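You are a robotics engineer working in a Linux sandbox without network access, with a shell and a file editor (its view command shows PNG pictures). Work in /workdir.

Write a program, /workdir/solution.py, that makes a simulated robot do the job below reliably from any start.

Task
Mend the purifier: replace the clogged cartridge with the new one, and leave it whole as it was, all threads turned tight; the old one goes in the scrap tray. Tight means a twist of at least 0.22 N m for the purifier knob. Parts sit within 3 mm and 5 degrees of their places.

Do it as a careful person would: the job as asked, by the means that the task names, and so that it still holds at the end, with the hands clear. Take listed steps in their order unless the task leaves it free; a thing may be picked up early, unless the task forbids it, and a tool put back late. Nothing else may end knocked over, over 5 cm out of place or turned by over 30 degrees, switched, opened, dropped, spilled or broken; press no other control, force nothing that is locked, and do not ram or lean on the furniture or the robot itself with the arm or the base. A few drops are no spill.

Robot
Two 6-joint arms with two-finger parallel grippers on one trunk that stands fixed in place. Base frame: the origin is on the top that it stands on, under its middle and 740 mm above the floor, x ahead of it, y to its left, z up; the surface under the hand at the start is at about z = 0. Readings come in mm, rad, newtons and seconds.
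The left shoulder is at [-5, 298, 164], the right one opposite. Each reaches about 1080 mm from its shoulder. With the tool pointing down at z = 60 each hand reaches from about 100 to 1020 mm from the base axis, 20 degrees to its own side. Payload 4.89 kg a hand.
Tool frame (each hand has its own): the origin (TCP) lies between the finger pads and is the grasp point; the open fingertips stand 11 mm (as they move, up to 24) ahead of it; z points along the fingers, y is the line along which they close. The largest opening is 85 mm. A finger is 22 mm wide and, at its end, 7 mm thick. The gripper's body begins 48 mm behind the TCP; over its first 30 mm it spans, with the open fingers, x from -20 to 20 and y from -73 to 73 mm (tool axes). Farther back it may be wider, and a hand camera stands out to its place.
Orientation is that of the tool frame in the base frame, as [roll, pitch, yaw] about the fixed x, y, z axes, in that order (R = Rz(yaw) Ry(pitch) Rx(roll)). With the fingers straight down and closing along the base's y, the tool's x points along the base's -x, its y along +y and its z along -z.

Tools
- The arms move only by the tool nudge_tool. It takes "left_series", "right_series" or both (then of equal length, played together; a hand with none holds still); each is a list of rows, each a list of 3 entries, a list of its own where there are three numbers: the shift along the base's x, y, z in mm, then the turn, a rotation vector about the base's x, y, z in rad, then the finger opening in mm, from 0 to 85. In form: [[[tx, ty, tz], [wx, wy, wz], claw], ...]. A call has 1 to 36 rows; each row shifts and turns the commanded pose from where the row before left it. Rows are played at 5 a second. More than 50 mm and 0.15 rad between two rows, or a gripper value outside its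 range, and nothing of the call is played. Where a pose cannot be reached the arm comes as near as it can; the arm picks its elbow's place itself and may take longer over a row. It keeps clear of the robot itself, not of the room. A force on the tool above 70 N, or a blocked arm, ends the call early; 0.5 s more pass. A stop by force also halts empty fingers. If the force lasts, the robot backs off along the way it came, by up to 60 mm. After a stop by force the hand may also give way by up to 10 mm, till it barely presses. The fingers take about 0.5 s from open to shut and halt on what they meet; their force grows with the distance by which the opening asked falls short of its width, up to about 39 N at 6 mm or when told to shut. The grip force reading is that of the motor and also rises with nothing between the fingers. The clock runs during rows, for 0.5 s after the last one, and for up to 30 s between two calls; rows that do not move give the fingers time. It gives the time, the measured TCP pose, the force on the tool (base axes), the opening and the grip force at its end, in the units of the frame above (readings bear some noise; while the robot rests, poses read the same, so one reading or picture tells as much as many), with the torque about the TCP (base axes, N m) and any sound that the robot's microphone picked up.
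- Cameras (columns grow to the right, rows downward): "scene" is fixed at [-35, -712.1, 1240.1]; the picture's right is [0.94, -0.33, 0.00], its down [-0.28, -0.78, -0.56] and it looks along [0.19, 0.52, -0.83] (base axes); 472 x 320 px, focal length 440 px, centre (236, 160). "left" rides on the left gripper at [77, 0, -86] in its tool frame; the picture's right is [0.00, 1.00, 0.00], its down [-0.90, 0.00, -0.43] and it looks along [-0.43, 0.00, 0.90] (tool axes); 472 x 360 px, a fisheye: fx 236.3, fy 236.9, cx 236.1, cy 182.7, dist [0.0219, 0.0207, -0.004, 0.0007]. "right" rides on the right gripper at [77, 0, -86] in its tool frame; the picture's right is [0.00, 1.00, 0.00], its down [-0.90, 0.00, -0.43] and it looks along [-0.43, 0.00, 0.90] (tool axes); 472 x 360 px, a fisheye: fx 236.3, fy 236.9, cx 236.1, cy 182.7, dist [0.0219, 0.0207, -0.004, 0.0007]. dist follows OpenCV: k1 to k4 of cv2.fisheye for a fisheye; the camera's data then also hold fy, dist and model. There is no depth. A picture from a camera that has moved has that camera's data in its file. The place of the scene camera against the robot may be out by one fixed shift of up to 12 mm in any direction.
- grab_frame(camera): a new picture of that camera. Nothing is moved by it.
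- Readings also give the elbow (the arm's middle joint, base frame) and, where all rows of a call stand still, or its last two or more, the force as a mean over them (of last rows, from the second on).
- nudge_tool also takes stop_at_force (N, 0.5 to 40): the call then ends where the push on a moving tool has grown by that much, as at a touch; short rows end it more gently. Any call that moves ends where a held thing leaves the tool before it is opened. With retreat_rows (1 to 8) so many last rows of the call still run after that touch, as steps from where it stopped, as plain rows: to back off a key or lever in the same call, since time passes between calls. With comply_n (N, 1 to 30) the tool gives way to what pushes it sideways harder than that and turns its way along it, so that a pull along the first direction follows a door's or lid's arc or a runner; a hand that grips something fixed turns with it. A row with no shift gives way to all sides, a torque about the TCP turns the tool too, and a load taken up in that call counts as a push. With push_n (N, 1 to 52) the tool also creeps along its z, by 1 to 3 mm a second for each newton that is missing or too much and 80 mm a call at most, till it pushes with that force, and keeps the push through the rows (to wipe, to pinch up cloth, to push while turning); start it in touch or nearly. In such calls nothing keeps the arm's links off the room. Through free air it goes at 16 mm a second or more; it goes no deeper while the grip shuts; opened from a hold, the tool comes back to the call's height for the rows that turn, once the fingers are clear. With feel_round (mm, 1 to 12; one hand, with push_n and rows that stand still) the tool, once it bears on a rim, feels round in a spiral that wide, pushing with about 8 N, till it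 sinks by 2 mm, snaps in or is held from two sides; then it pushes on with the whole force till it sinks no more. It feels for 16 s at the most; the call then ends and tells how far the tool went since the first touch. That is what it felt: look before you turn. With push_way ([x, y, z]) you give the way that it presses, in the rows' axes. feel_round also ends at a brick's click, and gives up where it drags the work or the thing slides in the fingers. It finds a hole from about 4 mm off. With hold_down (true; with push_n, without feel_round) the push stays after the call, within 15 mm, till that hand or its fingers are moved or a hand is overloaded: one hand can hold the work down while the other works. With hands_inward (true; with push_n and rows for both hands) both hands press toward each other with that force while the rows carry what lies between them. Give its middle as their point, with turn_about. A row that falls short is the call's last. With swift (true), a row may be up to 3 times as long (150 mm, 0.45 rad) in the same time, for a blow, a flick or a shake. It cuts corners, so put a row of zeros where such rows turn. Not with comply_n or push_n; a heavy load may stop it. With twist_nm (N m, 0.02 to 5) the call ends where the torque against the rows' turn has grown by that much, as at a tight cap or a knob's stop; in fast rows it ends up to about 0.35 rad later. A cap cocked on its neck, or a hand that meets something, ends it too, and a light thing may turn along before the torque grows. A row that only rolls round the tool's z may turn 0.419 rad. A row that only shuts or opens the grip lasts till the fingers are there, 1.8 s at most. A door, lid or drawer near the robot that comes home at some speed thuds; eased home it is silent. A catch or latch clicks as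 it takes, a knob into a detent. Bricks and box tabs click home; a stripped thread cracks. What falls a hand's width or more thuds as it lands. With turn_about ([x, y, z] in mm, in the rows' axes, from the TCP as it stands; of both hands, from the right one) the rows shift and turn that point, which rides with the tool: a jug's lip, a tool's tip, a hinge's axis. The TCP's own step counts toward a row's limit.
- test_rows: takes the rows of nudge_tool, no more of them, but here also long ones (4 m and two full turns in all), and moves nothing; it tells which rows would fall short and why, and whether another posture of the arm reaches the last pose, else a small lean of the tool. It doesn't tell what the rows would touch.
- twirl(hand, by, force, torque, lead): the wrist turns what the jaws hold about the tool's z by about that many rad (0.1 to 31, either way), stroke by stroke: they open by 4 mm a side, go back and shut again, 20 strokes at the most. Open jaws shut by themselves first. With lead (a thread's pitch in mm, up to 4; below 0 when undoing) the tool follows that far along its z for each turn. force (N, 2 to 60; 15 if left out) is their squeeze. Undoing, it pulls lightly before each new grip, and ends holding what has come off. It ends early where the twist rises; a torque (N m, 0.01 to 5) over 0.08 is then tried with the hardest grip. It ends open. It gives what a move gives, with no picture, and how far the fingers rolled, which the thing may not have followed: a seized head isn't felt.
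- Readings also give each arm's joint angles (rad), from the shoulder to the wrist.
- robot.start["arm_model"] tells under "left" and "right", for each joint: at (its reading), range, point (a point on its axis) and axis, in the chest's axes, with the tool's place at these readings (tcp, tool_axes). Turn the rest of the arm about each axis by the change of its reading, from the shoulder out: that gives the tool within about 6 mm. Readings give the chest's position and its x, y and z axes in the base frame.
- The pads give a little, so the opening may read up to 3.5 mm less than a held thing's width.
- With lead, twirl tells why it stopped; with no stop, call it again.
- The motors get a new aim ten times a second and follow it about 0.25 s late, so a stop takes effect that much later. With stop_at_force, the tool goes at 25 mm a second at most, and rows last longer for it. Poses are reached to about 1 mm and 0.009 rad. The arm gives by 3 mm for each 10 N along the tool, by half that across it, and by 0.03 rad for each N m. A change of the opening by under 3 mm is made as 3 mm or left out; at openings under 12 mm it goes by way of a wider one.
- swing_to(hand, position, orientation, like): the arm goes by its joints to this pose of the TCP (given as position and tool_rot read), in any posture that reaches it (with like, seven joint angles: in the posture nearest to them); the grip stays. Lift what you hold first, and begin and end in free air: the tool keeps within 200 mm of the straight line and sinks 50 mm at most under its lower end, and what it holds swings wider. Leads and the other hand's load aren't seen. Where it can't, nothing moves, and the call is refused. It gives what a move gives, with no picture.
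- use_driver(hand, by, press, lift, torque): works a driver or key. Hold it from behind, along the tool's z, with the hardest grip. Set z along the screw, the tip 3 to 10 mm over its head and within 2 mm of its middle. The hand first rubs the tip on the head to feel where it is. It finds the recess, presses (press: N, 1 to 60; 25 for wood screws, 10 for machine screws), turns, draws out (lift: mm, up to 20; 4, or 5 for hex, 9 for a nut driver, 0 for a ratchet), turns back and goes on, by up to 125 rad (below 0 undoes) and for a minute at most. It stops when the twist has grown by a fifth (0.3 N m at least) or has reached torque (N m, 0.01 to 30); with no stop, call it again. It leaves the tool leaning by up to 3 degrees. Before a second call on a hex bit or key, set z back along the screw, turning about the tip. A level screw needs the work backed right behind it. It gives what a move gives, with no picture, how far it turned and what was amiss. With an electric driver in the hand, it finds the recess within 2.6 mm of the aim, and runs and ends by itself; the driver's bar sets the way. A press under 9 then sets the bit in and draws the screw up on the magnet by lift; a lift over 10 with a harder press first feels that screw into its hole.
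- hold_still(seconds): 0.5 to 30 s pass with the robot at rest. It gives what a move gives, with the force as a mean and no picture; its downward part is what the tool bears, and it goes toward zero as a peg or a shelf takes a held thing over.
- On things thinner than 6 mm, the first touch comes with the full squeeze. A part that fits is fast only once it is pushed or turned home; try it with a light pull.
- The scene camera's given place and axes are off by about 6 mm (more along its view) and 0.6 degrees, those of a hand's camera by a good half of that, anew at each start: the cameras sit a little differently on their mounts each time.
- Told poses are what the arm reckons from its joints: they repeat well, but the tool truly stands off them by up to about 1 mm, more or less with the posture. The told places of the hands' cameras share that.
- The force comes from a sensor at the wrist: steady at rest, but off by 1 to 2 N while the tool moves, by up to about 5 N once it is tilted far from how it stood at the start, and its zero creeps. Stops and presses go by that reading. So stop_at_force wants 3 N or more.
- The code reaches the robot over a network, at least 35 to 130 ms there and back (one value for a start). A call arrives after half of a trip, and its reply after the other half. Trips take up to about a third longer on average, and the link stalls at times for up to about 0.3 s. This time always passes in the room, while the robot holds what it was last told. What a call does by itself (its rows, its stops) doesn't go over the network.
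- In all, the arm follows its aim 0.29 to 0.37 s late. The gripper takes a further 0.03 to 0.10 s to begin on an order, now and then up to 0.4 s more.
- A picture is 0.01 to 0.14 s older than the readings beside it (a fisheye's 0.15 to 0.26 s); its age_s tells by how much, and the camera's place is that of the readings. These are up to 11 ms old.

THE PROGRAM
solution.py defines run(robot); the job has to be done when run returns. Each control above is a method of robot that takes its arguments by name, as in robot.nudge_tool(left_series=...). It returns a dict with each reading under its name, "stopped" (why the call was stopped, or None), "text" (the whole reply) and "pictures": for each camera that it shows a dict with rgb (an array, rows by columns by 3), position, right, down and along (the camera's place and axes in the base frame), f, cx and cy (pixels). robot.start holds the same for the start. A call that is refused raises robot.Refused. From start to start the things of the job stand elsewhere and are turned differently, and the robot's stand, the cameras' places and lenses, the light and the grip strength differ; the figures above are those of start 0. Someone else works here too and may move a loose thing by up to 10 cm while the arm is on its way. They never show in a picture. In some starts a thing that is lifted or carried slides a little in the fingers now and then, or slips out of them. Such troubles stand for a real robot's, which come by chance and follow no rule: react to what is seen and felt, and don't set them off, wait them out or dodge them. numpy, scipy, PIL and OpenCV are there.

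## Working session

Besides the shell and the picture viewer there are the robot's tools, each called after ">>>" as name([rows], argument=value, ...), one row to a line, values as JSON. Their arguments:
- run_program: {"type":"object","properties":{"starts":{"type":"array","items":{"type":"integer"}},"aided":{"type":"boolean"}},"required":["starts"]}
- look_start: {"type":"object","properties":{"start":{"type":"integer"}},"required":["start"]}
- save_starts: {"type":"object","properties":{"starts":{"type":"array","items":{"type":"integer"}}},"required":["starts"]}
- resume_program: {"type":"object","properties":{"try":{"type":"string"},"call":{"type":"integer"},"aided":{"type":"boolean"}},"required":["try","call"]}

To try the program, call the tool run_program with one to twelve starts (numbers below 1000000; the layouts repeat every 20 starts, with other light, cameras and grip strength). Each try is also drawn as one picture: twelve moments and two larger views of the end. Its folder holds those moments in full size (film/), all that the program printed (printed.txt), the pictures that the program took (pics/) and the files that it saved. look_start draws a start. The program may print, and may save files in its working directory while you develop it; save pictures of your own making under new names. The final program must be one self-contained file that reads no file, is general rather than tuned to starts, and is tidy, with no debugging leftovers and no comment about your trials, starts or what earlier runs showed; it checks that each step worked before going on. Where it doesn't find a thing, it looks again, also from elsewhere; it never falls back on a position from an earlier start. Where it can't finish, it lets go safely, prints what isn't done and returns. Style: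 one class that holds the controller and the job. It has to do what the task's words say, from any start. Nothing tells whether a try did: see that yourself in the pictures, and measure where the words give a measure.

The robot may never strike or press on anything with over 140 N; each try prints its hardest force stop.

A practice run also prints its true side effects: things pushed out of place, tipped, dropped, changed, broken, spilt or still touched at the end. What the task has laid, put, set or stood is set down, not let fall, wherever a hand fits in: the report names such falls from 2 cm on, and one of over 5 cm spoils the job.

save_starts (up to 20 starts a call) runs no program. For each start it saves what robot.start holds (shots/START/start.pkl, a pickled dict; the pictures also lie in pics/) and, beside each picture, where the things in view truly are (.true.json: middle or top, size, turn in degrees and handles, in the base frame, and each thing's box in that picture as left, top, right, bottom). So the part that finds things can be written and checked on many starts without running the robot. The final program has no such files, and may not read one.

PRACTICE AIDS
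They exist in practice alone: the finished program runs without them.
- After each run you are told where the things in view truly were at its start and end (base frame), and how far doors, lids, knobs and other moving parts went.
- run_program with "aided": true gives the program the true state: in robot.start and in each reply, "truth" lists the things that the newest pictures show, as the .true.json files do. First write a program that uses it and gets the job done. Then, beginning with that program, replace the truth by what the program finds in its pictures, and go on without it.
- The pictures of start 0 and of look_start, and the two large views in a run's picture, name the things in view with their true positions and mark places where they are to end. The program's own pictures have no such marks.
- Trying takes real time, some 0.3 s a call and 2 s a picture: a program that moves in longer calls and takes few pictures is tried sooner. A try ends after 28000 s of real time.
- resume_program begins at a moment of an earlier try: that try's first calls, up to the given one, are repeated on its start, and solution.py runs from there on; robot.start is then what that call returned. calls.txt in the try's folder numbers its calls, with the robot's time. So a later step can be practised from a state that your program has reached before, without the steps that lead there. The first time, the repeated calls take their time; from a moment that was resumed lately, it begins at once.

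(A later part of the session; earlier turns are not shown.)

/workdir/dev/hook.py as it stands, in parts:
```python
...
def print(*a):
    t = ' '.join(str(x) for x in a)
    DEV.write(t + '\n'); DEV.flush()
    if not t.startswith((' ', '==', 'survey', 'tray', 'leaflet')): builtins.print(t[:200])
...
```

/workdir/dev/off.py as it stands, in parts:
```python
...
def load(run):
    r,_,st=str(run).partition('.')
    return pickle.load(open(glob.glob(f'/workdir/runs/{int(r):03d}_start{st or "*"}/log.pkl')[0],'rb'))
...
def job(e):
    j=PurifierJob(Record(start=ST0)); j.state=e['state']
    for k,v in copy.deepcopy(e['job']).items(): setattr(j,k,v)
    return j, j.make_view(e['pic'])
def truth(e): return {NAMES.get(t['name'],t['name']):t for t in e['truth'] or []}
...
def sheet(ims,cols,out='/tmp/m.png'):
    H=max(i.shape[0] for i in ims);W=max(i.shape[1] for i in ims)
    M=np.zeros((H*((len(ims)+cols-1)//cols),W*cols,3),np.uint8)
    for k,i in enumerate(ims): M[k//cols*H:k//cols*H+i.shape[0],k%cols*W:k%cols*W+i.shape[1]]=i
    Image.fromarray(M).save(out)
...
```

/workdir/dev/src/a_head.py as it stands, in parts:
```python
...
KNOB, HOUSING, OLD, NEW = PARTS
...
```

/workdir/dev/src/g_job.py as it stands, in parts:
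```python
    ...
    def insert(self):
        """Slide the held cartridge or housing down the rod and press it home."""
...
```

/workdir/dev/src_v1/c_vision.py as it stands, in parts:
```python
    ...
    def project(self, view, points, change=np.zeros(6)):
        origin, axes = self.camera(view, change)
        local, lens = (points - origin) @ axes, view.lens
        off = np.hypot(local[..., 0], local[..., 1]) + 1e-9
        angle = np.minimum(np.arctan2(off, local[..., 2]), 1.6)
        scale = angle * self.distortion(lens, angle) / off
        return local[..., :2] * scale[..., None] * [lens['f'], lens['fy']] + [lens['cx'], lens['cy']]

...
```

>>> run_program(starts=[0,1,17,7,8,4], aided=true)

```text
start 0: the program ran to its end; ended at 785 s after 292 calls; force stops 0; side effects: none; picture: runs/016_start0/film.png
truly, at the start (base frame, mm): new cartridge middle [203.0, -279.0, 48.0], turned 102.0 degrees; purifier housing middle [235.0, -130.0, 78.0], turned -90.0 degrees; purifier knob middle [235.0, -130.0, 142.0], turned -90.0 degrees; scrap tray top [175.0, 227.0, 4.0], turned 120.0 degrees; purifier leaflet middle [556.0, 43.0, 133.0], turned -83.0 degrees
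truly, at the end (base frame, mm): purifier housing middle [234.0, -129.0, 78.0], turned -92.0 degrees; purifier knob middle [235.0, -130.0, 142.0], turned 29.0 degrees; clogged cartridge middle [176.0, 235.0, 52.0], turned 180.0 degrees; scrap tray top [175.0, 227.0, 4.0], turned 120.0 degrees; scrap tray middle [175.0, 227.0, 15.0], turned -60.0 degrees
Setback: the new cartridge slipped from the fingers.
The purifier is mended.
cpu 15.4 time 785.0 calls 292

start 1: the program ran to its end; ended at 594 s after 186 calls; force stops 0; side effects: none; picture: runs/016_start1/film.png
truly, at the start (base frame, mm): new cartridge middle [223.0, -220.0, 48.0], turned -175.0 degrees; purifier housing middle [185.0, -130.0, 78.0], turned -90.0 degrees; purifier knob middle [185.0, -130.0, 142.0], turned -90.0 degrees; scrap tray top [161.0, 109.0, 4.0], turned 53.0 degrees; purifier leaflet middle [478.0, 140.0, 133.0], turned -108.0 degrees
truly, at the end (base frame, mm): purifier housing middle [185.0, -131.0, 78.0], turned -90.0 degrees; purifier knob middle [185.0, -130.0, 142.0], turned 33.0 degrees; clogged cartridge middle [175.0, 107.0, 52.0], turned 75.0 degrees; scrap tray top [161.0, 109.0, 4.0], turned 53.0 degrees; scrap tray middle [161.0, 109.0, 15.0], turned -127.0 degrees; purifier leaflet middle [478.0, 140.0, 133.0], turned -108.0 degrees
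The purifier is mended.
cpu 8.5 time 593.6 calls 186

start 17: the program ran to its end; ended at 682 s after 225 calls; force stops 0; side effects: none; picture: runs/016_start17/film.png
truly, at the start (base frame, mm): new cartridge middle [237.0, -257.0, 48.0], turned 96.0 degrees; purifier housing middle [235.0, -80.0, 78.0], turned -90.0 degrees; purifier knob middle [235.0, -80.0, 142.0], turned -90.0 degrees; scrap tray top [123.0, 264.0, 4.0], turned 108.0 degrees; purifier leaflet middle [500.0, -5.0, 133.0], turned -101.0 degrees
truly, at the end (base frame, mm): purifier housing middle [235.0, -80.0, 78.0], turned -89.0 degrees; purifier knob middle [235.0, -80.0, 142.0], turned 31.0 degrees; clogged cartridge middle [168.0, 257.0, 52.0], turned -27.0 degrees; scrap tray top [124.0, 264.0, 4.0], turned 108.0 degrees; scrap tray middle [124.0, 264.0, 15.0], turned -72.0 degrees
The purifier is mended.
cpu 9.5 time 681.7 calls 225

start 7: the program ran to its end; ended at 666 s after 420 calls; force stops 0; side effects: none; picture: runs/016_start7/film.png
truly, at the start (base frame, mm): new cartridge middle [265.0, -168.0, 48.0], turned -91.0 degrees; purifier housing middle [185.0, -80.0, 78.0], turned -90.0 degrees; purifier knob middle [185.0, -80.0, 142.0], turned -90.0 degrees; scrap tray top [201.0, 283.0, 4.0], turned 81.0 degrees; purifier leaflet middle [543.0, 2.0, 133.0], turned -86.0 degrees
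truly, at the end (base frame, mm): new cartridge middle [180.0, 80.0, 48.0], turned 16.0 degrees; purifier housing middle [152.0, -244.0, 54.0], turned -90.0 degrees; purifier knob middle [267.0, 41.0, 10.0], turned -85.0 degrees; clogged cartridge middle [199.0, 287.0, 52.0], turned -165.0 degrees; scrap tray top [201.0, 283.0, 4.0], turned 81.0 degrees; scrap tray middle [201.0, 283.0, 15.0], turned -99.0 degrees; purifier leaflet middle [543.0, 2.0, 133.0], turned -86.0 degrees
Setback: the arm did not get where it was sent (it fell short).
Setback: the arm did not get where it was sent (it fell short).
Setback: the arm did not get where it was sent (it fell short).
Stopped: twelve tries came to nothing. Not done: fit the new cartridge, put the housing back, screw the knob tight, look the work over.
cpu 14.6 time 666.4 calls 420

start 8: the program ran to its end; ended at 626 s after 210 calls; force stops 0; side effects: none; picture: runs/016_start8/film.png
truly, at the start (base frame, mm): new cartridge middle [186.0, -401.0, 48.0], turned 67.0 degrees; purifier housing middle [285.0, -130.0, 78.0], turned -90.0 degrees; purifier knob middle [285.0, -130.0, 142.0], turned -90.0 degrees; scrap tray top [252.0, 232.0, 4.0], turned 86.0 degrees; purifier leaflet middle [629.0, 45.0, 133.0], turned -103.0 degrees
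truly, at the end (base frame, mm): purifier housing middle [286.0, -131.0, 78.0], turned -88.0 degrees; purifier knob middle [285.0, -130.0, 142.0], turned 35.0 degrees; clogged cartridge middle [249.0, 243.0, 52.0], turned -90.0 degrees; scrap tray top [252.0, 232.0, 4.0], turned 86.0 degrees; scrap tray middle [252.0, 232.0, 15.0], turned -94.0 degrees
The purifier is mended.
cpu 6.9 time 625.9 calls 210

start 4: the program ran to its end; ended at 602 s after 191 calls; force stops 0; side effects: none; picture: runs/016_start4/film.png
truly, at the start (base frame, mm): new cartridge middle [198.0, -412.0, 48.0], turned 36.0 degrees; purifier housing middle [235.0, -130.0, 78.0], turned -90.0 degrees; purifier knob middle [235.0, -130.0, 142.0], turned -90.0 degrees; scrap tray top [312.0, 156.0, 4.0], turned 93.0 degrees; purifier leaflet middle [555.0, 18.0, 133.0], turned -90.0 degrees
truly, at the end (base frame, mm): purifier housing middle [236.0, -130.0, 78.0], turned -92.0 degrees; purifier knob middle [235.0, -130.0, 142.0], turned 30.0 degrees; clogged cartridge middle [317.0, 155.0, 52.0], turned -90.0 degrees; scrap tray top [312.0, 156.0, 4.0], turned 93.0 degrees; scrap tray middle [312.0, 156.0, 15.0], turned -87.0 degrees; purifier leaflet middle [555.0, 18.0, 133.0], turned -90.0 degrees
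The purifier is mended.
cpu 6.3 time 602.2 calls 191
```

```bash
cd /workdir && sed -n '/STEP put_in new/,/STEP put_in housing/p' runs/016_start0/dev.txt | cut -c1-220; echo; echo =======; sed -n '/STEP put_in new/,$p' runs/016_start7/dev.txt | cut -c1-220 | head -70
```

```text
== STEP put_in new cartridge t 332.7
   grip new cartridge [ 198. -285.   86.] [-1.03, 0.0] open 69.2 tests 1 cpu 0.0
   #115 look 23 t342 at [ 198.7 -284.7  150.3   -1.     0. ] w 69.7
     NEWPOSE new cartridge [ 200.8 -278.    47.5] ax [  0   0 100] agr 0.82/0.76 fill 1.00 | err [-2.2  1.  -0.5] tilt 0
   grip new cartridge [ 201. -278.   86.] [-1.03, 0.0] open 69.2 tests 1 cpu 0.0
   #120 look 24 t346 at [ 201.1 -277.9  150.7   -1.     0. ] w 69.7
     seen new cartridge [ 200.9 -278.    47.5] ax [  0   0 100] agr 0.81/0.76 fill 1.00 | err [-2.1  1.  -0.5] tilt 0
   #121 t350 nudge_tool {'stop_at_force': 7} [ 200.9 -277.8   85.5] F [0.3, 0.0, 0.0] T -0.03 w 69.7  | 
   #127 look 26 t355 at [ 201.1 -277.9  110.6   -1.     0. ] w 40.9
     HELD [ 1.  -0.  37.3] new cartridge [ 200.6 -277.    73.3] ax [ -1   1 100] agr 0.65/0.55 fill 1.00 | err [-1.4  2.   1.3] tilt 0 true in hand [-1.4  0.3 38.6]
   #128 t358 nudge_tool {} [ 218.  -203.3  201. ] F [0.4, -0.3, -1.2] T -0.03 w 0.0  | stopped in row 8 (left hand): the held thing left the tool
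Setback: the new cartridge slipped from the fingers.
   #133 look 27 t364 at [ 217.9 -203.6  339.9   -1.1    0. ] w 60.5
     NEWPOSE new cartridge [ 160.2 -314.2   20.2] ax [52 86  1] agr 0.89/0.81 fill 0.95 | err [-3.8 -1.2  0.2] tilt 90
   grip new cartridge [ 171. -297.   29.] [-2.11, -0.55] open 69.2 tests 1 cpu 0.0
   #138 look 28 t370 at [ 170.6 -296.8  139.9   -2.1   -0.6] w 69.1
     seen new cartridge [ 163.3 -312.    22.1] ax [51 86  3] agr 0.89/0.79 fill 1.00 | err [-0.7  1.   2.1] tilt 90
   #139 t375 nudge_tool {'stop_at_force': 7} [ 174.1 -294.2   30.5] F [0.9, -1.1, -0.4] T -0.14 w 69.1  | 
   #145 look 30 t381 at [ 185.3 -276.4   74.2   -2.1   -0.5] w 39.6
     HELD [-12.4  -0.   18. ] new cartridge [ 175.  -293.5   65.3] ax [52 86  1] agr 0.61/0.56 fill 1.00 | err [1.  1.5 1.3] tilt 90 true in hand [-13.3   0.   20. ]
   release new cartridge [ 162. -250.   30.] [-3.65, -0.55] axis [ 0.9 -0.5  0. ]
   #150 look 31 t386 at [ 161.3 -249.2   68.3   -3.6   -0.6] w 39.6
     TRAY None [[175.0, 227.0, 4.0]]
     HELD [-12.2   0.   18.7] new cartridge [ 143.6 -239.4   58.8] ax [ 88 -48   0] agr 0.77/0.56 fill 1.00 | err [ 0.6 -0.4  0.8] tilt 90 true in hand [-12.4  -0.1  19.8]
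     NEWPOSE housing [173.8  60.2  54. ] ax [  0   0 100] agr 0.72/0.96 fill 1.00 | err [-11.2  37.2   0. ] tilt 0
   #151 t390 nudge_tool {'stop_at_force': 4} [ 161.1 -250.    30.8] F [0.7, -0.8, 0.2] T -0.04 w 39.6  | stopped in row 16 (left hand): touch
   #155 look 32 t395 at [ 161.1 -250.2  100.4   -3.6   -0.6] w 61.9
     seen housing [174.7  55.4  54. ] ax [  0   0 100] agr 0.55/1.00 fill 1.00 | err [-10.3  32.4   0. ] tilt 0
     seen new cartridge [ 142.7 -240.6   22.1] ax [ 88 -48   3] agr 0.93/0.78 fill 1.00 | err [-0.3 -0.6  2.1] tilt 90
   grip new cartridge [ 167. -254.   30.] [-0.5, 0.8] open 69.2 tests 1 cpu 0.0
   #160 look 33 t405 at [ 167.2 -253.4  140.    -0.5    0.8] w 70.0
     NEWPOSE housing [184.9  22.2  54. ] ax [  0   0 100] agr 0.99/0.82 fill 1.00 | err [-0.1 -0.8  0. ] tilt 0
     seen new cartridge [ 141.2 -241.    22.2] ax [ 87 -48   9] agr 0.96/0.80 fill 1.00 | err [-1.8 -1.   2.2] tilt 90
   #161 t410 nudge_tool {'stop_at_force': 7} [ 165.7 -254.7   30.1] F [1.3, -2.0, -1.7] T -0.13 w 70.0  | 
   #170 look 35 t419 at [ 198.3 -271.4   75.2   -0.5    0.8] w 39.6
     HELD [16.4 -0.  24.6] new cartridge [ 172.9 -257.4   69.8] ax [ 87 -48  12] agr 0.83/0.65 fill 1.00 | err [-0.1  0.6  4.8] tilt 90 true in hand [12.6 -0.5 27.6]
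   release new cartridge [ 143. -238.   77.] [-1.29, -0.65] axis [ 0. -0.  1.]
   #174 look 36 t425 at [ 143.4 -238.5  115.    -1.3   -0.7] w 39.6
     HELD [15.4 -0.  23.8] new cartridge [ 144.  -240.6   86.8] ax [  0   0 100] agr 0.68/0.65 fill 1.00 | err [-1.   5.4  0.8] tilt 173 true in hand [11.5 -0.4 27.7]
   #175 t429 nudge_tool {'stop_at_force': 4} [ 143.7 -238.9   78.9] F [0.7, 0.2, 1.7] T -0.08 w 39.6  | stopped in row 15 (left hand): touch
   #179 look 37 t433 at [ 143.7 -238.7  149.2   -1.3   -0.7] w 61.9
     seen new cartridge [ 143.5 -239.2   47.5] ax [  0   0 100] agr 0.65/0.78 fill 1.00 | err [-1.5  0.8 -0.5] tilt 180
   grip new cartridge [ 144. -239.   86.] [-1.03, 0.0] open 69.2 tests 1 cpu 0.0
   #184 look 38 t438 at [ 143.7 -238.9  150.3   -1.     0. ] w 70.0
     seen new cartridge [ 142.8 -239.7   47.5] ax [  0   0 100] agr 0.82/0.76 fill 1.00 | err [-2.2  0.3 -0.5] tilt 180
   #185 t442 nudge_tool {'stop_at_force': 7} [ 142.9 -239.9   85.3] F [0.3, 0.4, 0.1] T -0.01 w 70.0  | 
   #191 look 40 t447 at [ 142.8 -239.7  109.9   -1.    -0. ] w 41.6
     HELD [ 0.8 -0.  36.9] new cartridge [ 142.5 -239.3   73. ] ax [ -1   2 100] agr 0.61/0.56 fill 1.00 | err [-1.5  1.7  1. ] tilt 180 true in hand [-1.5  0.3 37.9]
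   #195 look 41 t453 at [ 234.6 -131.6  237.4   -1.     0. ] w 41.6
     HELD [ 1.  -0.  36.6] new cartridge [ 233.8 -130.3  200.8] ax [  0   0 100] agr 0.76/0.56 fill 1.00 | err [-1.2  1.7  1.8] tilt 179 true in hand [-1.1 -0.  38.4]
   #196 t459 nudge_tool {'stop_at_force': 5} [ 234.6 -131.1  110.3] F [0.7, 0.6, 1.0] T 0.0 w 41.6  | stopped in row 29 (left hand): touch
   #197 t461 nudge_tool {'push_n': 12} [ 234.7 -131.   110.3] F [0.5, 5.9, 10.8] T 0.01 w 41.6  | 
   #201 look 42 t466 at [ 234.5 -132.   176.1   -1.     0. ] w 62.5
     seen new cartridge [ 232.6 -128.8   74.4] ax [  0   0 100] agr 1.00/0.50 fill 0.92 | err [-2.4  1.2  2.4] tilt 180
== STEP put_in housing t 465.5

=======
== STEP put_in new cartridge t 358.0
   grip new cartridge [ 262. -168.   84.] [0.51, -0.3] open 69.2 tests 1 cpu 0.0
   #156 look 26 t367 at [ 261.4 -166.8  148.9    0.5   -0.3] w 69.6
     NEWPOSE knob [267.8  44.8  10. ] ax [  0   0 100] agr 0.93/1.00 fill 1.00 | err [0.8 3.8 0. ] tilt 0
     seen new cartridge [ 264.1 -168.1   47.5] ax [  0   0 100] agr 0.78/0.78 fill 1.00 | err [-0.9 -0.1 -0.5] tilt 0
   #157 t371 nudge_tool {'stop_at_force': 7} [ 261.  -169.9   83.7] F [-0.1, -0.4, 1.8] T -0.02 w 69.6  | 
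   #166 look 28 t379 at [ 254.  -173.9  121.6    0.5   -0.3] w 41.2
     HELD [ 7.8  0.  35.9] new cartridge [ 256.7 -172.4   84.9] ax [ -2  -1 100] agr 0.83/0.60 fill 1.00 | err [-0.3 -0.4 -0.1] tilt 0 true in hand [ 7.4  0.1 36. ]
     seen knob [268.6  46.   10. ] ax [  0   0 100] agr 0.95/1.00 fill 1.00 | err [1.6 5.  0. ] tilt 0
   release new cartridge [182.  80.  84.] [-3.16, -0.28] axis [ 0. -0.  1.]
   #171 look 29 t390 at [182.8  80.3 121.5  -3.2  -0.3] w 41.2
     HELD [ 9.1 -0.  35.8] new cartridge [181.7  80.3  84.6] ax [  1   0 100] agr 0.79/0.60 fill 0.89 | err [ 1.7  0.3 -0.4] tilt 1 true in hand [ 7.4  0.3 35.9]
     NEWPOSE knob [267.6  40.6  10. ] ax [  0   0 100] agr 1.00/1.00 fill 1.00 | err [ 0.6 -0.4  0. ] tilt 0 hole 1.14
   #172 t394 nudge_tool {'stop_at_force': 4} [182.1  80.8  84.6] F [0.0, 0.2, 1.1] T 0.01 w 41.2  | stopped in row 16 (left hand): touch
   #176 look 30 t398 at [182.2  80.7 154.3  -3.2  -0.3] w 62.4
     seen new cartridge [182.1  80.3  47.5] ax [  0   0 100] agr 0.79/0.77 fill 1.00 | err [ 2.1  0.3 -0.5] tilt 0
   grip new cartridge [185.  81.  84.] [-2.89, -0.3] open 69.2 tests 1 cpu 0.0
   #181 look 31 t402 at [185.1  81.2 149.1  -2.9  -0.3] w 69.6
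     NEWPOSE housing [ 150.9 -251.3   54. ] ax [  0   0 100] agr 0.95/0.85 fill 1.00 | err [-1.1 -7.3  0. ] tilt 0
     seen new cartridge [181.7  80.5  47.5] ax [  0   0 100] agr 0.77/0.78 fill 1.00 | err [ 1.7  0.5 -0.5] tilt 0
   #182 t406 nudge_tool {'stop_at_force': 7} [184.   80.9  83.8] F [-0.3, 0.7, 0.3] T 0.05 w 69.6  | 
   #189 look 33 t412 at [192.7  83.4 121.1  -2.9  -0.3] w 40.3
     HELD [ 8.1 -0.  35.5] new cartridge [190.1  82.7  84.8] ax [  2   1 100] agr 0.76/0.58 fill 1.00 | err [2.1 0.7 0.8] tilt 0 true in hand [ 6.2  0.2 36.9]
     seen housing [ 150.6 -252.1   54. ] ax [  0   0 100] agr 0.87/0.76 fill 1.00 | err [-1.4 -8.1  0. ] tilt 0
   release new cartridge [182.  80.  84.] [-3.16, -0.27] axis [-0.  0.  1.]
   #193 look 34 t415 at [181.9  80.8 121.9  -3.2  -0.3] w 40.3
     HELD [ 8.2 -0.  35.8] new cartridge [180.1  80.8  85.2] ax [  0   0 100] agr 0.78/0.58 fill 0.89 | err [ 2.1 -0.2  0.2] tilt 1 true in hand [ 6.2 -0.2 36.6]
     MISSED housing [152.0, -244.0, 54.0] 0
   #194 t418 nudge_tool {'stop_at_force': 4} [181.9  80.1  84.6] F [-0.2, -0.1, 0.9] T 0.0 w 40.3  | stopped in row 15 (left hand): touch
   #198 look 35 t422 at [181.8  79.9 154.8  -3.2  -0.3] w 62.0
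     MISSED housing [152.0, -244.0, 54.0] 0
     seen new cartridge [181.   79.9  47.5] ax [  0   0 100] agr 0.78/0.78 fill 1.00 | err [ 2.  -0.1 -0.5] tilt 0
   grip new cartridge [184.  80.  84.] [-3.16, -0.3] open 69.2 tests 1 cpu 0.0
   #203 look 36 t426 at [183.8  78.8 149.2  -3.2  -0.3] w 69.6
     MISSED housing [152.0, -244.0, 54.0] 0
     seen new cartridge [180.9  80.   47.5] ax [  0   0 100] agr 0.79/0.78 fill 1.00 | err [ 1.9 -0.  -0.5] tilt 0
   #204 t430 nudge_tool {'stop_at_force': 7} [183.8  80.4  83.3] F [-0.5, 0.3, 0.3] T 0.01 w 69.6  | 
   #210 look 38 t435 at [191.9  80.6 120.3  -3.2  -0.3] w 40.3
     HELD [ 7.8 -0.  35.1] new cartridge [188.9  80.6  84.5] ax [  2   0 100] agr 0.77/0.59 fill 0.92 | err [1.9 0.6 0.5] tilt 0 true in hand [ 6.1  0.6 36.1]
     MISSED housing [152.0, -244.0, 54.0] 0
   release new cartridge [182.  80.  83.] [-3.16, -0.28] axis [ 0. -0.  1.]
   #214 look 39 t437 at [182.2  80.4 121.5  -3.2  -0.3] w 40.3
     HELD [ 7.9  0.  34.8] new cartridge [180.   80.4  85.9] ax [  1   0 100] agr 0.74/0.60 fill 0.89 | err [ 2.   0.4 -0.1] tilt 1 true in hand [ 6.   0.2 35.2]
     MISSED housing [152.0, -244.0, 54.0] 0
   #215 t441 nudge_tool {'stop_at_force': 4} [182.6  79.3  84.1] F [0.0, 0.3, 0.8] T 0.01 w 40.3  | stopped in row 16 (left hand): touch
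   #219 look 40 t445 at [182.8  79.7 153.8  -3.2  -0.3] w 62.4
     MISSED housing [152.0, -244.0, 54.0] 0
     seen new cartridge [182.1  80.   47.5] ax [  0   0 100] agr 0.80/0.78 fill 1.00 | err [ 1.1  0.  -0.5] tilt 0
   grip new cartridge [185.  81.  84.] [-2.89, -0.3] open 69.2 tests 1 cpu 0.0
   #224 look 41 t449 at [184.7  80.5 148.2  -2.9  -0.3] w 69.6
     seen housing [ 150.7 -251.1   54. ] ax [  0   0 100] agr 0.96/0.85 fill 1.00 | err [-1.3 -7.1  0. ] tilt 0
     seen new cartridge [182.1  80.2  47.5] ax [  0   0 100] agr 0.78/0.78 fill 1.00 | err [ 1.1  0.2 -0.5] tilt 0
   #225 t453 nudge_tool {'stop_at_force': 7} [184.8  80.7  83.4] F [-0.4, 0.5, 0.2] T 0.02 w 69.6  | 
   #232 look 43 t459 at [193.3  83.4 121.2  -2.9  -0.3] w 41.2
     HELD [ 8.3  0.  35.9] new cartridge [190.8  82.8  84.5] ax [  2   1 100] agr 0.77/0.59 fill 1.00 | err [1.8 0.8 0.5] tilt 0 true in hand [ 6.6  0.3 36.9]
     seen housing [ 150.7 -251.3   54. ] ax [  0   0 100] agr 0.94/0.78 fill 1.00 | err [-1.3 -7.3  0. ] tilt 0
   release new cartridge [182.  80.  84.] [-3.16, -0.27] axis [-0.  0.  1.]
   #236 look 44 t462 at [181.4  80.  122.   -3.2  -0.3] w 41.2
     HELD [ 8.3 -0.  36.1] new cartridge [179.6  80.   85. ] ax [  0   0 100] agr 0.78/0.60 fill 0.90 | err [1.6 0.  0. ] tilt 1 true in hand [ 6.7 -0.1 36.5]
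   #237 t466 nudge_tool {'stop_at_force': 4} [181.6  80.   85.3] F [0.1, 0.2, 1.1] T 0.01 w 41.2  | stopped in row 16 (left hand): touch
   #241 look 45 t470 at [181.4  80.2 155.5  -3.2  -0.3] w 62.4
     seen new cartridge [181.2  80.5  47.5] ax [  0   0 100] agr 0.78/0.78 fill 1.00 | err [ 1.2  0.5 -0.5] tilt 0
   grip new cartridge [184.  80.  84.] [-3.16, -0.3] open 69.2 tests 1 cpu 0.0
   #246 look 46 t474 at [183.5  80.  148.7  -3.2  -0.3] w 69.6
     seen new cartridge [180.9  80.3  47.5] ax [  0   0 100] agr 0.80/0.78 fill 1.00 | err [ 0.9  0.3 -0.5] tilt 0
   #247 t477 nudge_tool {'stop_at_force': 7} [184.3  80.2  83.6] F [-0.2, 0.7, 0.3] T 0.02 w 69.6  | 
   #253 look 48 t482 at [192.4  80.2 121.3  -3.2  -0.3] w 41.2
     HELD [ 7.9 -0.  35.5] new cartridge [189.4  80.2  85. ] ax [  2   0 100] agr 0.77/0.60 fill 0.91 | err [1.4 0.2 0. ] tilt 0 true in hand [ 6.5  0.2 36. ]
   release new cartridge [182.  80.  84.] [-3.16, -0.28] axis [-0.  0.  1.]
   #257 look 49 t485 at [183.   80.6 121.4  -3.2  -0.3] w 41.2
```

```bash
cd /workdir && sed -n '1,3p;/STEP scrap/,/STEP put_in new/p' runs/016_start17/dev.txt | cut -c1-220; echo; echo =======; sed -n '/STEP put_in new/,/STEP put_in housing/p' runs/016_start8/dev.txt | cut -c1-220 | head -70
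```

```text
== STEP survey t 0.0
survey: centre [234.6 -81.    0. ] mount [-2.6  0.4  6.5 -1.   3.7  3.8] spout 357.0 new [ 235.9 -257.5   47.5]
tray (array([120., 276.]), 1.0, 108)
== STEP scrap t 318.9
   grip clogged cartridge [233. -87. 104.] [-1.77, 0.55] open 69.2 tests 14 cpu 0.3
   #97 look 20 t328 at [232.6 -87.3 169.3  -1.8   0.5] w 69.3
     NEWPOSE clogged cartridge [234.3 -79.4  77.1] ax [  0   0 100] agr 0.81/0.50 fill 1.00 | err [-0.7  0.6  5.1] tilt 0
   #98 t331 nudge_tool {'stop_at_force': 7} [233.9 -84.  109. ] F [-0.5, 1.1, 0.3] T -0.01 w 69.3  | 
   #107 look 22 t341 at [233.8 -85.3 238.5  -1.8   0.6] w 40.9
     HELD [-14.7   0.   35.1] clogged cartridge [235.  -79.5 201. ] ax [  0  -1 100] agr 0.93/0.27 fill 1.00 | err [-0.  -0.5 -0. ] tilt 0 true in hand [-14.3  -0.2  35.2]
   release clogged cartridge [133. 252.  89.] [-0.19, 0.55] axis [-0.  0.  1.]
   #115 look 23 t349 at [133.1 252.8 122.7  -0.2   0.5] w 40.2
     HELD [-14.9  -0.   35.1] clogged cartridge [127.6 253.9  85. ] ax [ -1   0 100] agr 0.51/0.28 fill 1.00 | err [ 0.6 -0.1 -0. ] tilt 0 true in hand [-14.3   0.   35.4]
   #116 t352 nudge_tool {'stop_at_force': 4} [133.5 251.8  89.2] F [-0.1, 0.2, 2.7] T 0.05 w 40.2  | stopped in row 15 (left hand): touch
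   #120 look 24 t356 at [133.3 252.1 159.   -0.2   0.5] w 62.6
     seen clogged cartridge [127.2 252.1  51.5] ax [  0   0 100] agr 0.84/0.50 fill 1.00 | err [-0.8 -0.9 -0.5] tilt 0
== STEP put_in new cartridge t 356.5

=======
== STEP put_in new cartridge t 325.1
   grip new cartridge [ 190. -399.   84.] [-2.52, -0.3] open 69.2 tests 1 cpu 0.0
   #113 look 23 t337 at [ 190.  -399.5  149.1   -2.5   -0.3] w 69.4
     seen new cartridge [ 186.7 -400.5   47.5] ax [  0   0 100] agr 0.76/0.78 fill 1.00 | err [ 0.7  0.5 -0.5] tilt 0
   #114 t341 nudge_tool {'stop_at_force': 7} [ 188.8 -399.2   84.1] F [1.3, -0.3, 0.7] T -0.01 w 69.4  | 
   #120 look 25 t346 at [ 195.5 -393.9  120.6   -2.5   -0.3] w 41.3
     HELD [ 8.4 -0.  35.2] new cartridge [ 193.5 -395.3   84.5] ax [  3   2 100] agr 0.83/0.60 fill 1.00 | err [1.5 0.7 0.5] tilt 0 true in hand [ 7.  -0.3 36.2]
   release new cartridge [ 191. -235.   84.] [-0.95, -0.27] axis [ 0. -0.  1.]
   #124 look 26 t351 at [ 191.  -234.8  121.9   -1.    -0.3] w 41.3
     HELD [ 7.7  0.  35.4] new cartridge [ 192.  -236.2   85.7] ax [  1  -1 100] agr 0.89/0.60 fill 1.00 | err [-1.   0.8  0.7] tilt 2 true in hand [ 6.7  0.3 36.4]
   #125 t355 nudge_tool {'stop_at_force': 4} [ 191.1 -235.4   85. ] F [0.5, -0.9, 1.3] T 0.0 w 41.3  | stopped in row 16 (left hand): touch
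   #129 look 27 t359 at [ 190.9 -235.3  155.    -0.9   -0.3] w 62.4
     seen new cartridge [ 191.9 -236.3   47.5] ax [  0   0 100] agr 0.83/0.78 fill 1.00 | err [-0.1  0.7 -0.5] tilt 0
   grip new cartridge [ 192. -236.   86.] [-0.95, 0.0] open 69.2 tests 1 cpu 0.0
   #134 look 28 t363 at [ 191.9 -236.5  150.6   -1.     0. ] w 69.4
     seen new cartridge [ 191.7 -236.1   47.5] ax [  0   0 100] agr 0.76/0.76 fill 1.00 | err [-0.3  0.9 -0.5] tilt 0
   #135 t367 nudge_tool {'stop_at_force': 7} [ 191.9 -235.7   85.3] F [0.6, -0.3, 0.5] T 0.02 w 69.4  | 
   #141 look 30 t372 at [ 191.8 -235.7  110.6   -0.9    0. ] w 41.3
     HELD [ 0.7  0.  37.4] new cartridge [ 191.3 -235.    73.2] ax [ -1   1 100] agr 0.78/0.55 fill 1.00 | err [-0.7  1.   1.2] tilt 0 true in hand [-0.5 -0.1 38.6]
   #145 look 31 t377 at [ 286.7 -131.5  237.8   -0.9    0. ] w 41.3
     HELD [ 0.9  0.  36.7] new cartridge [ 285.8 -130.2  201.2] ax [  0   0 100] agr 0.80/0.56 fill 1.00 | err [-1.2  1.8  2.2] tilt 1 true in hand [-1.3  0.  38.8]
   #146 t384 nudge_tool {'stop_at_force': 5} [ 285.9 -131.1  110.5] F [0.5, 0.5, 0.9] T 0.0 w 41.3  | stopped in row 29 (left hand): touch
   #147 t385 nudge_tool {'push_n': 12} [ 285.9 -131.   110.4] F [-1.5, 2.6, 10.1] T -0.01 w 41.3  | 
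   #151 look 32 t389 at [ 286.5 -131.2  175.8   -0.9    0. ] w 62.4
     seen new cartridge [ 284.3 -128.6   73.5] ax [  0   0 100] agr 1.00/0.50 fill 0.92 | err [-0.7  1.4  1.5] tilt 0
== STEP put_in housing t 389.4
```

```bash
cd /workdir && python3 - <<'E'
import sys; sys.path.insert(0,'dev')
from off import *
for run in ('16.17','16.1','16.0'):
    L=load(run); last=None
    for i,e in enumerate(L):
        t=truth(e).get(OLD)
        if t and t['centre']!=last and i>18:
            print(run,i,e['n'],t['centre'],t['tilt'],np.round(e['state']['left_position']),np.round(e['state']['left_elbow']),e['state']['time']); last=t['centre']
E
sed -n '/STEP put_in new/,$p' runs/016_start17/dev.txt | cut -c1-200 | grep -v "seen\|HELD" | head -60; grep -n -B3 -A3 "Setback" runs/016_start7/dev.txt | cut -c1-200 | head -40
```

```text
16.17 19 79 [235.0, -80.0, 72.0] 0 [ 124. -176.  163.] [ 95. 297. 569.] 318.9
16.17 22 107 [235.0, -79.0, 201.0] 0 [234. -85. 238.] [121. 274. 559.] 341.2
16.17 23 115 [127.0, 254.0, 85.0] 0 [133. 253. 123.] [-140.  467.  536.] 348.6
16.17 24 120 [128.0, 253.0, 52.0] 0 [133. 252. 159.] [-156.  471.  526.] 356.5
16.17 41 206 [168.0, 256.0, 52.0] 0 [220. 329. 341.] [-257.  316.  427.] 645.5
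16.17 47 225 [168.0, 257.0, 52.0] 0 [220. 330. 340.] [-257.  313.  426.] 681.7
16.1 19 87 [185.0, -130.0, 72.0] 0 [ 182. -126.  108.] [ 94. 335. 579.] 300.8
16.1 20 92 [184.0, -130.0, 202.0] 0 [ 182. -125.  238.] [ 59. 406. 589.] 306.8
16.1 21 96 [176.0, 108.0, 86.0] 1 [176. 102. 122.] [ 26. 453. 586.] 314.4
16.1 22 101 [175.0, 107.0, 52.0] 0 [175. 103. 159.] [ 11. 471. 583.] 321.7
16.0 19 93 [235.0, -130.0, 72.0] 0 [ 232. -126.  108.] [107. 329. 577.] 309.7
16.0 20 99 [233.0, -130.0, 202.0] 0 [ 230. -125.  238.] [ 67. 395. 588.] 317.2
16.0 21 105 [174.0, 234.0, 85.0] 2 [179. 237. 121.] [-230.  436.  475.] 325.0
16.0 22 110 [176.0, 235.0, 52.0] 0 [179. 238. 158.] [-239.  436.  466.] 332.7
== STEP put_in new cartridge t 356.5
   grip new cartridge [ 236. -258.   86.] [-0.98, 0.0] open 69.2 tests 1 cpu 0.0
   #125 look 25 t366 at [ 236.6 -257.8  150.7   -1.     0. ] w 69.6
   #126 t370 nudge_tool {'stop_at_force': 7} [ 236.6 -257.9   85.9] F [-0.3, 1.0, 0.0] T 0.02 w 69.6  | 
   #132 look 27 t375 at [ 236.4 -257.4  110.9   -1.     0. ] w 41.6
   #138 look 28 t384 at [235.4 -82.8 257.9  -1.    0. ] w 41.6
   #139 t390 nudge_tool {'stop_at_force': 5} [235.3 -82.4 130.6] F [0.1, 0.3, 1.2] T 0.02 w 41.6  | stopped in row 29 (left hand): touch
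   #140 t392 nudge_tool {'push_n': 12} [235.3 -82.5 130.6] F [-1.4, 2.8, 10.3] T 0.03 w 41.6  | 
   #144 look 29 t397 at [235.1 -82.  196.6  -1.    0. ] w 61.6
== STEP put_in housing t 396.8
   grip housing [ 123. -176.   92.] [-0.98, 0.0] open 85 tests 1 cpu 0.0
   #149 look 30 t403 at [ 123.1 -176.6  156.7   -1.     0. ] w 85.0
   #150 t406 nudge_tool {'stop_at_force': 7} [ 123.1 -176.5   92. ] F [-0.2, 0.5, 0.1] T 0.02 w 85.0  | 
   #159 look 32 t415 at [ 124.  -176.4  117.2   -1.    -0. ] w 56.7
   #165 look 33 t423 at [234.6 -80.6 245.4  -1.   -0. ] w 56.7
   #166 t429 nudge_tool {'stop_at_force': 5} [234.4 -80.2 116.2] F [0.2, 0.5, 0.8] T 0.03 w 56.7  | stopped in row 29 (left hand): touch
   #167 t431 nudge_tool {'push_n': 12} [234.8 -80.7 116. ] F [1.9, 0.2, 9.5] T 0.01 w 56.7  | 
   #171 look 34 t435 at [234.2 -79.9 181.7  -1.   -0. ] w 78.4
== STEP screw_on t 435.4
   grip knob [321.  35.  25.] [-0.98, 0.0] open 63.2 tests 1 cpu 0.0
   #176 look 35 t441 at [320.9  33.8 140.2  -1.    0. ] w 63.3
   #177 t447 nudge_tool {'stop_at_force': 7} [321.1  35.3  24.7] F [-0.4, 0.3, 0.3] T 0.01 w 63.3  | 
   #184 look 37 t453 at [321.2  33.6  50.5  -1.   -0. ] w 33.6
   #188 look 38 t461 at [235.2 -80.7 178.5   1.2  -0. ] w 33.6
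   #193 look 39 t466 at [235.1 -78.8 178.6   1.2   0. ] w 33.6
   #194 t468 nudge_tool {'stop_at_force': 4} [235.3 -78.7 164.8] F [0.3, 1.0, 0.9] T 0.04 w 33.6  | stopped in row 8 (left hand): touch
   #195 t472 nudge_tool {'push_n': 5, 'twist_nm': 0.2} [233.4 -80.6 164.1] F [-5.4, -2.4, 4.8] T 0.05 w 33.6  | 
   #196 t473 nudge_tool {'stop_at_force': 8} [233.5 -80.6 164.1] F [-2.5, -4.5, -1.0] T 0.05 w 33.6  | stopped in row 4 (left hand): touch
   #198 t542 twirl {'by': 31, 'force': 35, 'lead': 1.25, 'torque': 0.38} [235.  -80.1 160.6] F [-0.2, 0.7, -0.1] T 0.01 w 50.4 16.581 | 
   #199 t610 twirl {'by': 31, 'force': 35, 'lead': 1.25, 'torque': 0.38} [234.8 -80.  157.8] F [0.3, 0.6, -0.2] T 0.01 w 50.4 15.708 | 
   #200 t635 twirl {'by': 31, 'force': 35, 'lead': 1.25, 'torque': 0.38} [234.7 -80.2 157.3] F [0.4, 0.4, 0.0] T 0.01 w 50.4 1.361 | the twist at the wrist rose to the torque asked for
   #203 look 40 t638 at [234.6 -80.2 221.7  -2.2   0. ] w 50.4
== STEP look_over t 637.8
   #206 look 41 t646 at [219.8 329.3 341.    0.3  -0. ] w 50.4
     MISSED clogged cartridge [168.0, 256.0, 52.0] 0
   #209 look 42 t650 at [429.4 330.6 340.    0.1   0. ] w 50.4
     MISSED clogged cartridge [168.0, 256.0, 52.0] 0
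   #212 look 43 t655 at [430.2 109.4 339.9  -0.4   0. ] w 50.4
     MISSED clogged cartridge [168.0, 256.0, 52.0] 0
   #215 look 44 t661 at [ 220.7 -109.8  339.8   -1.    -0. ] w 50.4
     MISSED clogged cartridge [168.0, 256.0, 52.0] 0
   #218 look 45 t665 at [ 429.4 -109.6  339.7   -0.8    0. ] w 50.4
   #221 look 46 t671 at [ 220.1 -330.2  340.2   -1.2    0. ] w 50.4
   #225 look 47 t682 at [219.7 330.2 340.1   1.9  -0. ] w 50.4
     NEWPOSE clogged cartridge [169.4 255.2  51.5] ax [  0   0 100] agr 0.52/0.76 fill 1.00 | err [ 1.4 -1.8 -0.5] tilt 0
The purifier is mended.
cpu 9.5 time 681.7 calls 225
44-   #115 look 21 t322 at [199.9 287.5 122.8  -0.8   0. ] w 41.6
45-     HELD [-0.5  0.  37.8] clogged cartridge [200.  287.4  85. ] ax [  0   0 100] agr 0.68/0.56 fill 1.00 | err [-1.   1.4  1. ] tilt 1 true in hand [-2.2 -0.4 38.8]
46-   #116 t326 nudge_tool {'stop_at_force': 4} [199.8 287.6 104.2] F [-0.2, 0.1, -0.2] T 0.02 w 41.6  | 
47:Setback: the arm did not get where it was sent (it fell short).
48-   release clogged cartridge [200. 288.  89.] [-0.8, 0.01] axis [ 0. -0.  1.]
49-   #123 look 22 t330 at [200.7 288.9 122.7  -0.8   0. ] w 41.6
50-     HELD [-1.   0.  37.6] clogged cartridge [201.1 288.5  85.1] ax [  0   0 100] agr 0.71/0.56 fill 1.00 | err [-0.9  1.5  1.1] tilt 1 true in hand [-2.7 -0.5 38.7]
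51-   #124 t335 nudge_tool {'stop_at_force': 4} [199.6 288.3  97.4] F [0.0, 0.1, -0.1] T -0.02 w 41.6  | 
52:Setback: the arm did not get where it was sent (it fell short).
53-   release clogged cartridge [200. 289.  89.] [-0.8, 0.01] axis [ 0. -0.  1.]
54-   #131 look 23 t339 at [199.8 288.4 123.3  -0.8   0. ] w 41.6
55-     HELD [-0.9  0.  37.8] clogged cartridge [200.2 288.   85.5] ax [  0   0 100] agr 0.69/0.56 fill 1.00 | err [-0.8  1.   0.5] tilt 1 true in hand [-2.2 -0.4 38.3]
56-   #132 t343 nudge_tool {'stop_at_force': 4} [199.7 288.4 100.7] F [-0.1, -0.2, 0.0] T 0.0 w 41.6  | 
57:Setback: the arm did not get where it was sent (it fell short).
58-   release clogged cartridge [200. 288.  89.] [-2.37, 0.01] axis [-0. -0.  1.]
59-   #146 look 24 t351 at [199.9 288.5 123.8  -2.4   0. ] w 41.6
60-     HELD [-0.4 -0.  38.2] clogged cartridge [199.7 288.3  85.6] ax [  0   0 100] agr 0.73/0.56 fill 1.00 | err [1.7 1.3 0.6] tilt 1 true in hand [-2.6 -0.2 38.8]
```

View /workdir/runs/016_start17/film.png

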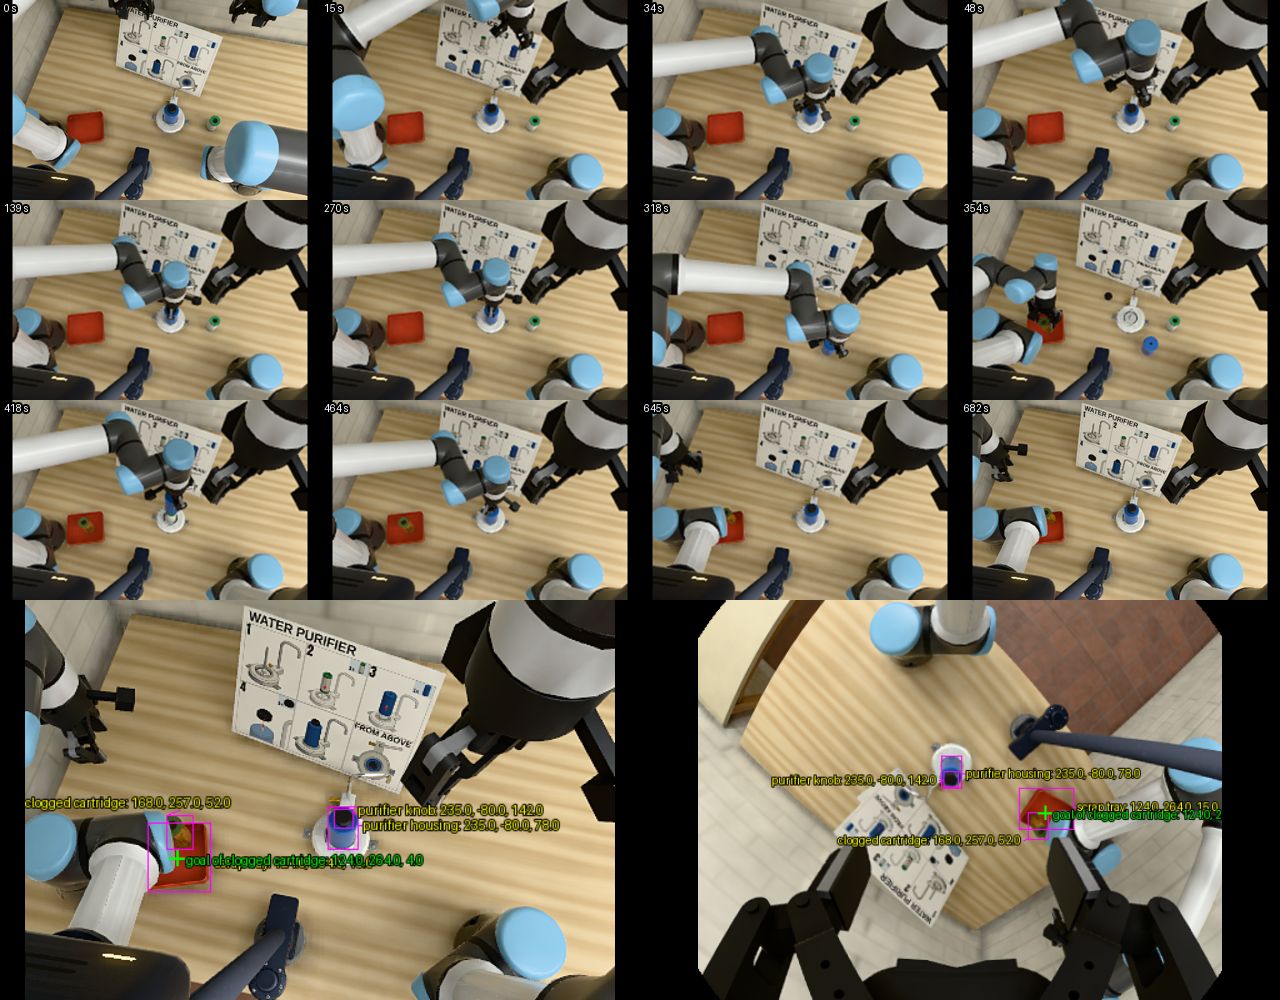

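```bash
cd /workdir; sed -n '/STEP put_in new/,/STEP put_in hous/p' runs/016_start17/dev.txt | grep HELD | cut -c1-200; python3 - <<'E'
import sys; sys.path.insert(0,'dev')
from off import *
ims=[]
for run,i,n in [('16.0',24,NEW),('16.0',25,NEW),('16.0',28,NEW),('16.0',29,NEW),('16.0',38,NEW),('16.0',39,NEW),('16.0',32,NEW),('16.0',33,NEW),('16.17',41,OLD),('16.17',42,OLD),('16.17',43,OLD),('16.17',47,OLD)]:
    e=load(run)[i]; j,v=job(e); t=truth(e)[n]
    c=j.project(v,np.array(t['centre'],float)); half=90
    x0,y0=[int(np.clip(a-half,0,m-2*half)) for a,m in zip(c,(472,360))]
    im=cv2.resize(np.clip(v.rgb,0,255).astype(np.uint8)[y0:y0+2*half,x0:x0+2*half],(330,330),interpolation=cv2.INTER_CUBIC)
    cv2.putText(im,f'{run}:{i} tilt {t["tilt"]} yaw {t["yaw"]}',(4,16),0,0.55,(0,255,255),2); ims.append(im)
sheet(ims,4)
E
```

```text
     HELD [ 0.8 -0.  57. ] new cartridge [ 235.9 -256.7   53.9] ax [ -1   1 100] agr 0.67/0.59 fill 1.00 | err [-1.1  0.3  1.9] tilt 1 true in hand [-0.   0.8 58.9]
     HELD [ 0.9 -0.  57.3] new cartridge [234.7 -81.8 200.6] ax [  0   1 100] agr 0.73/0.60 fill 1.00 | err [-1.3  0.2  1.6] tilt 1 true in hand [ 0.   0.9 58.9]
```

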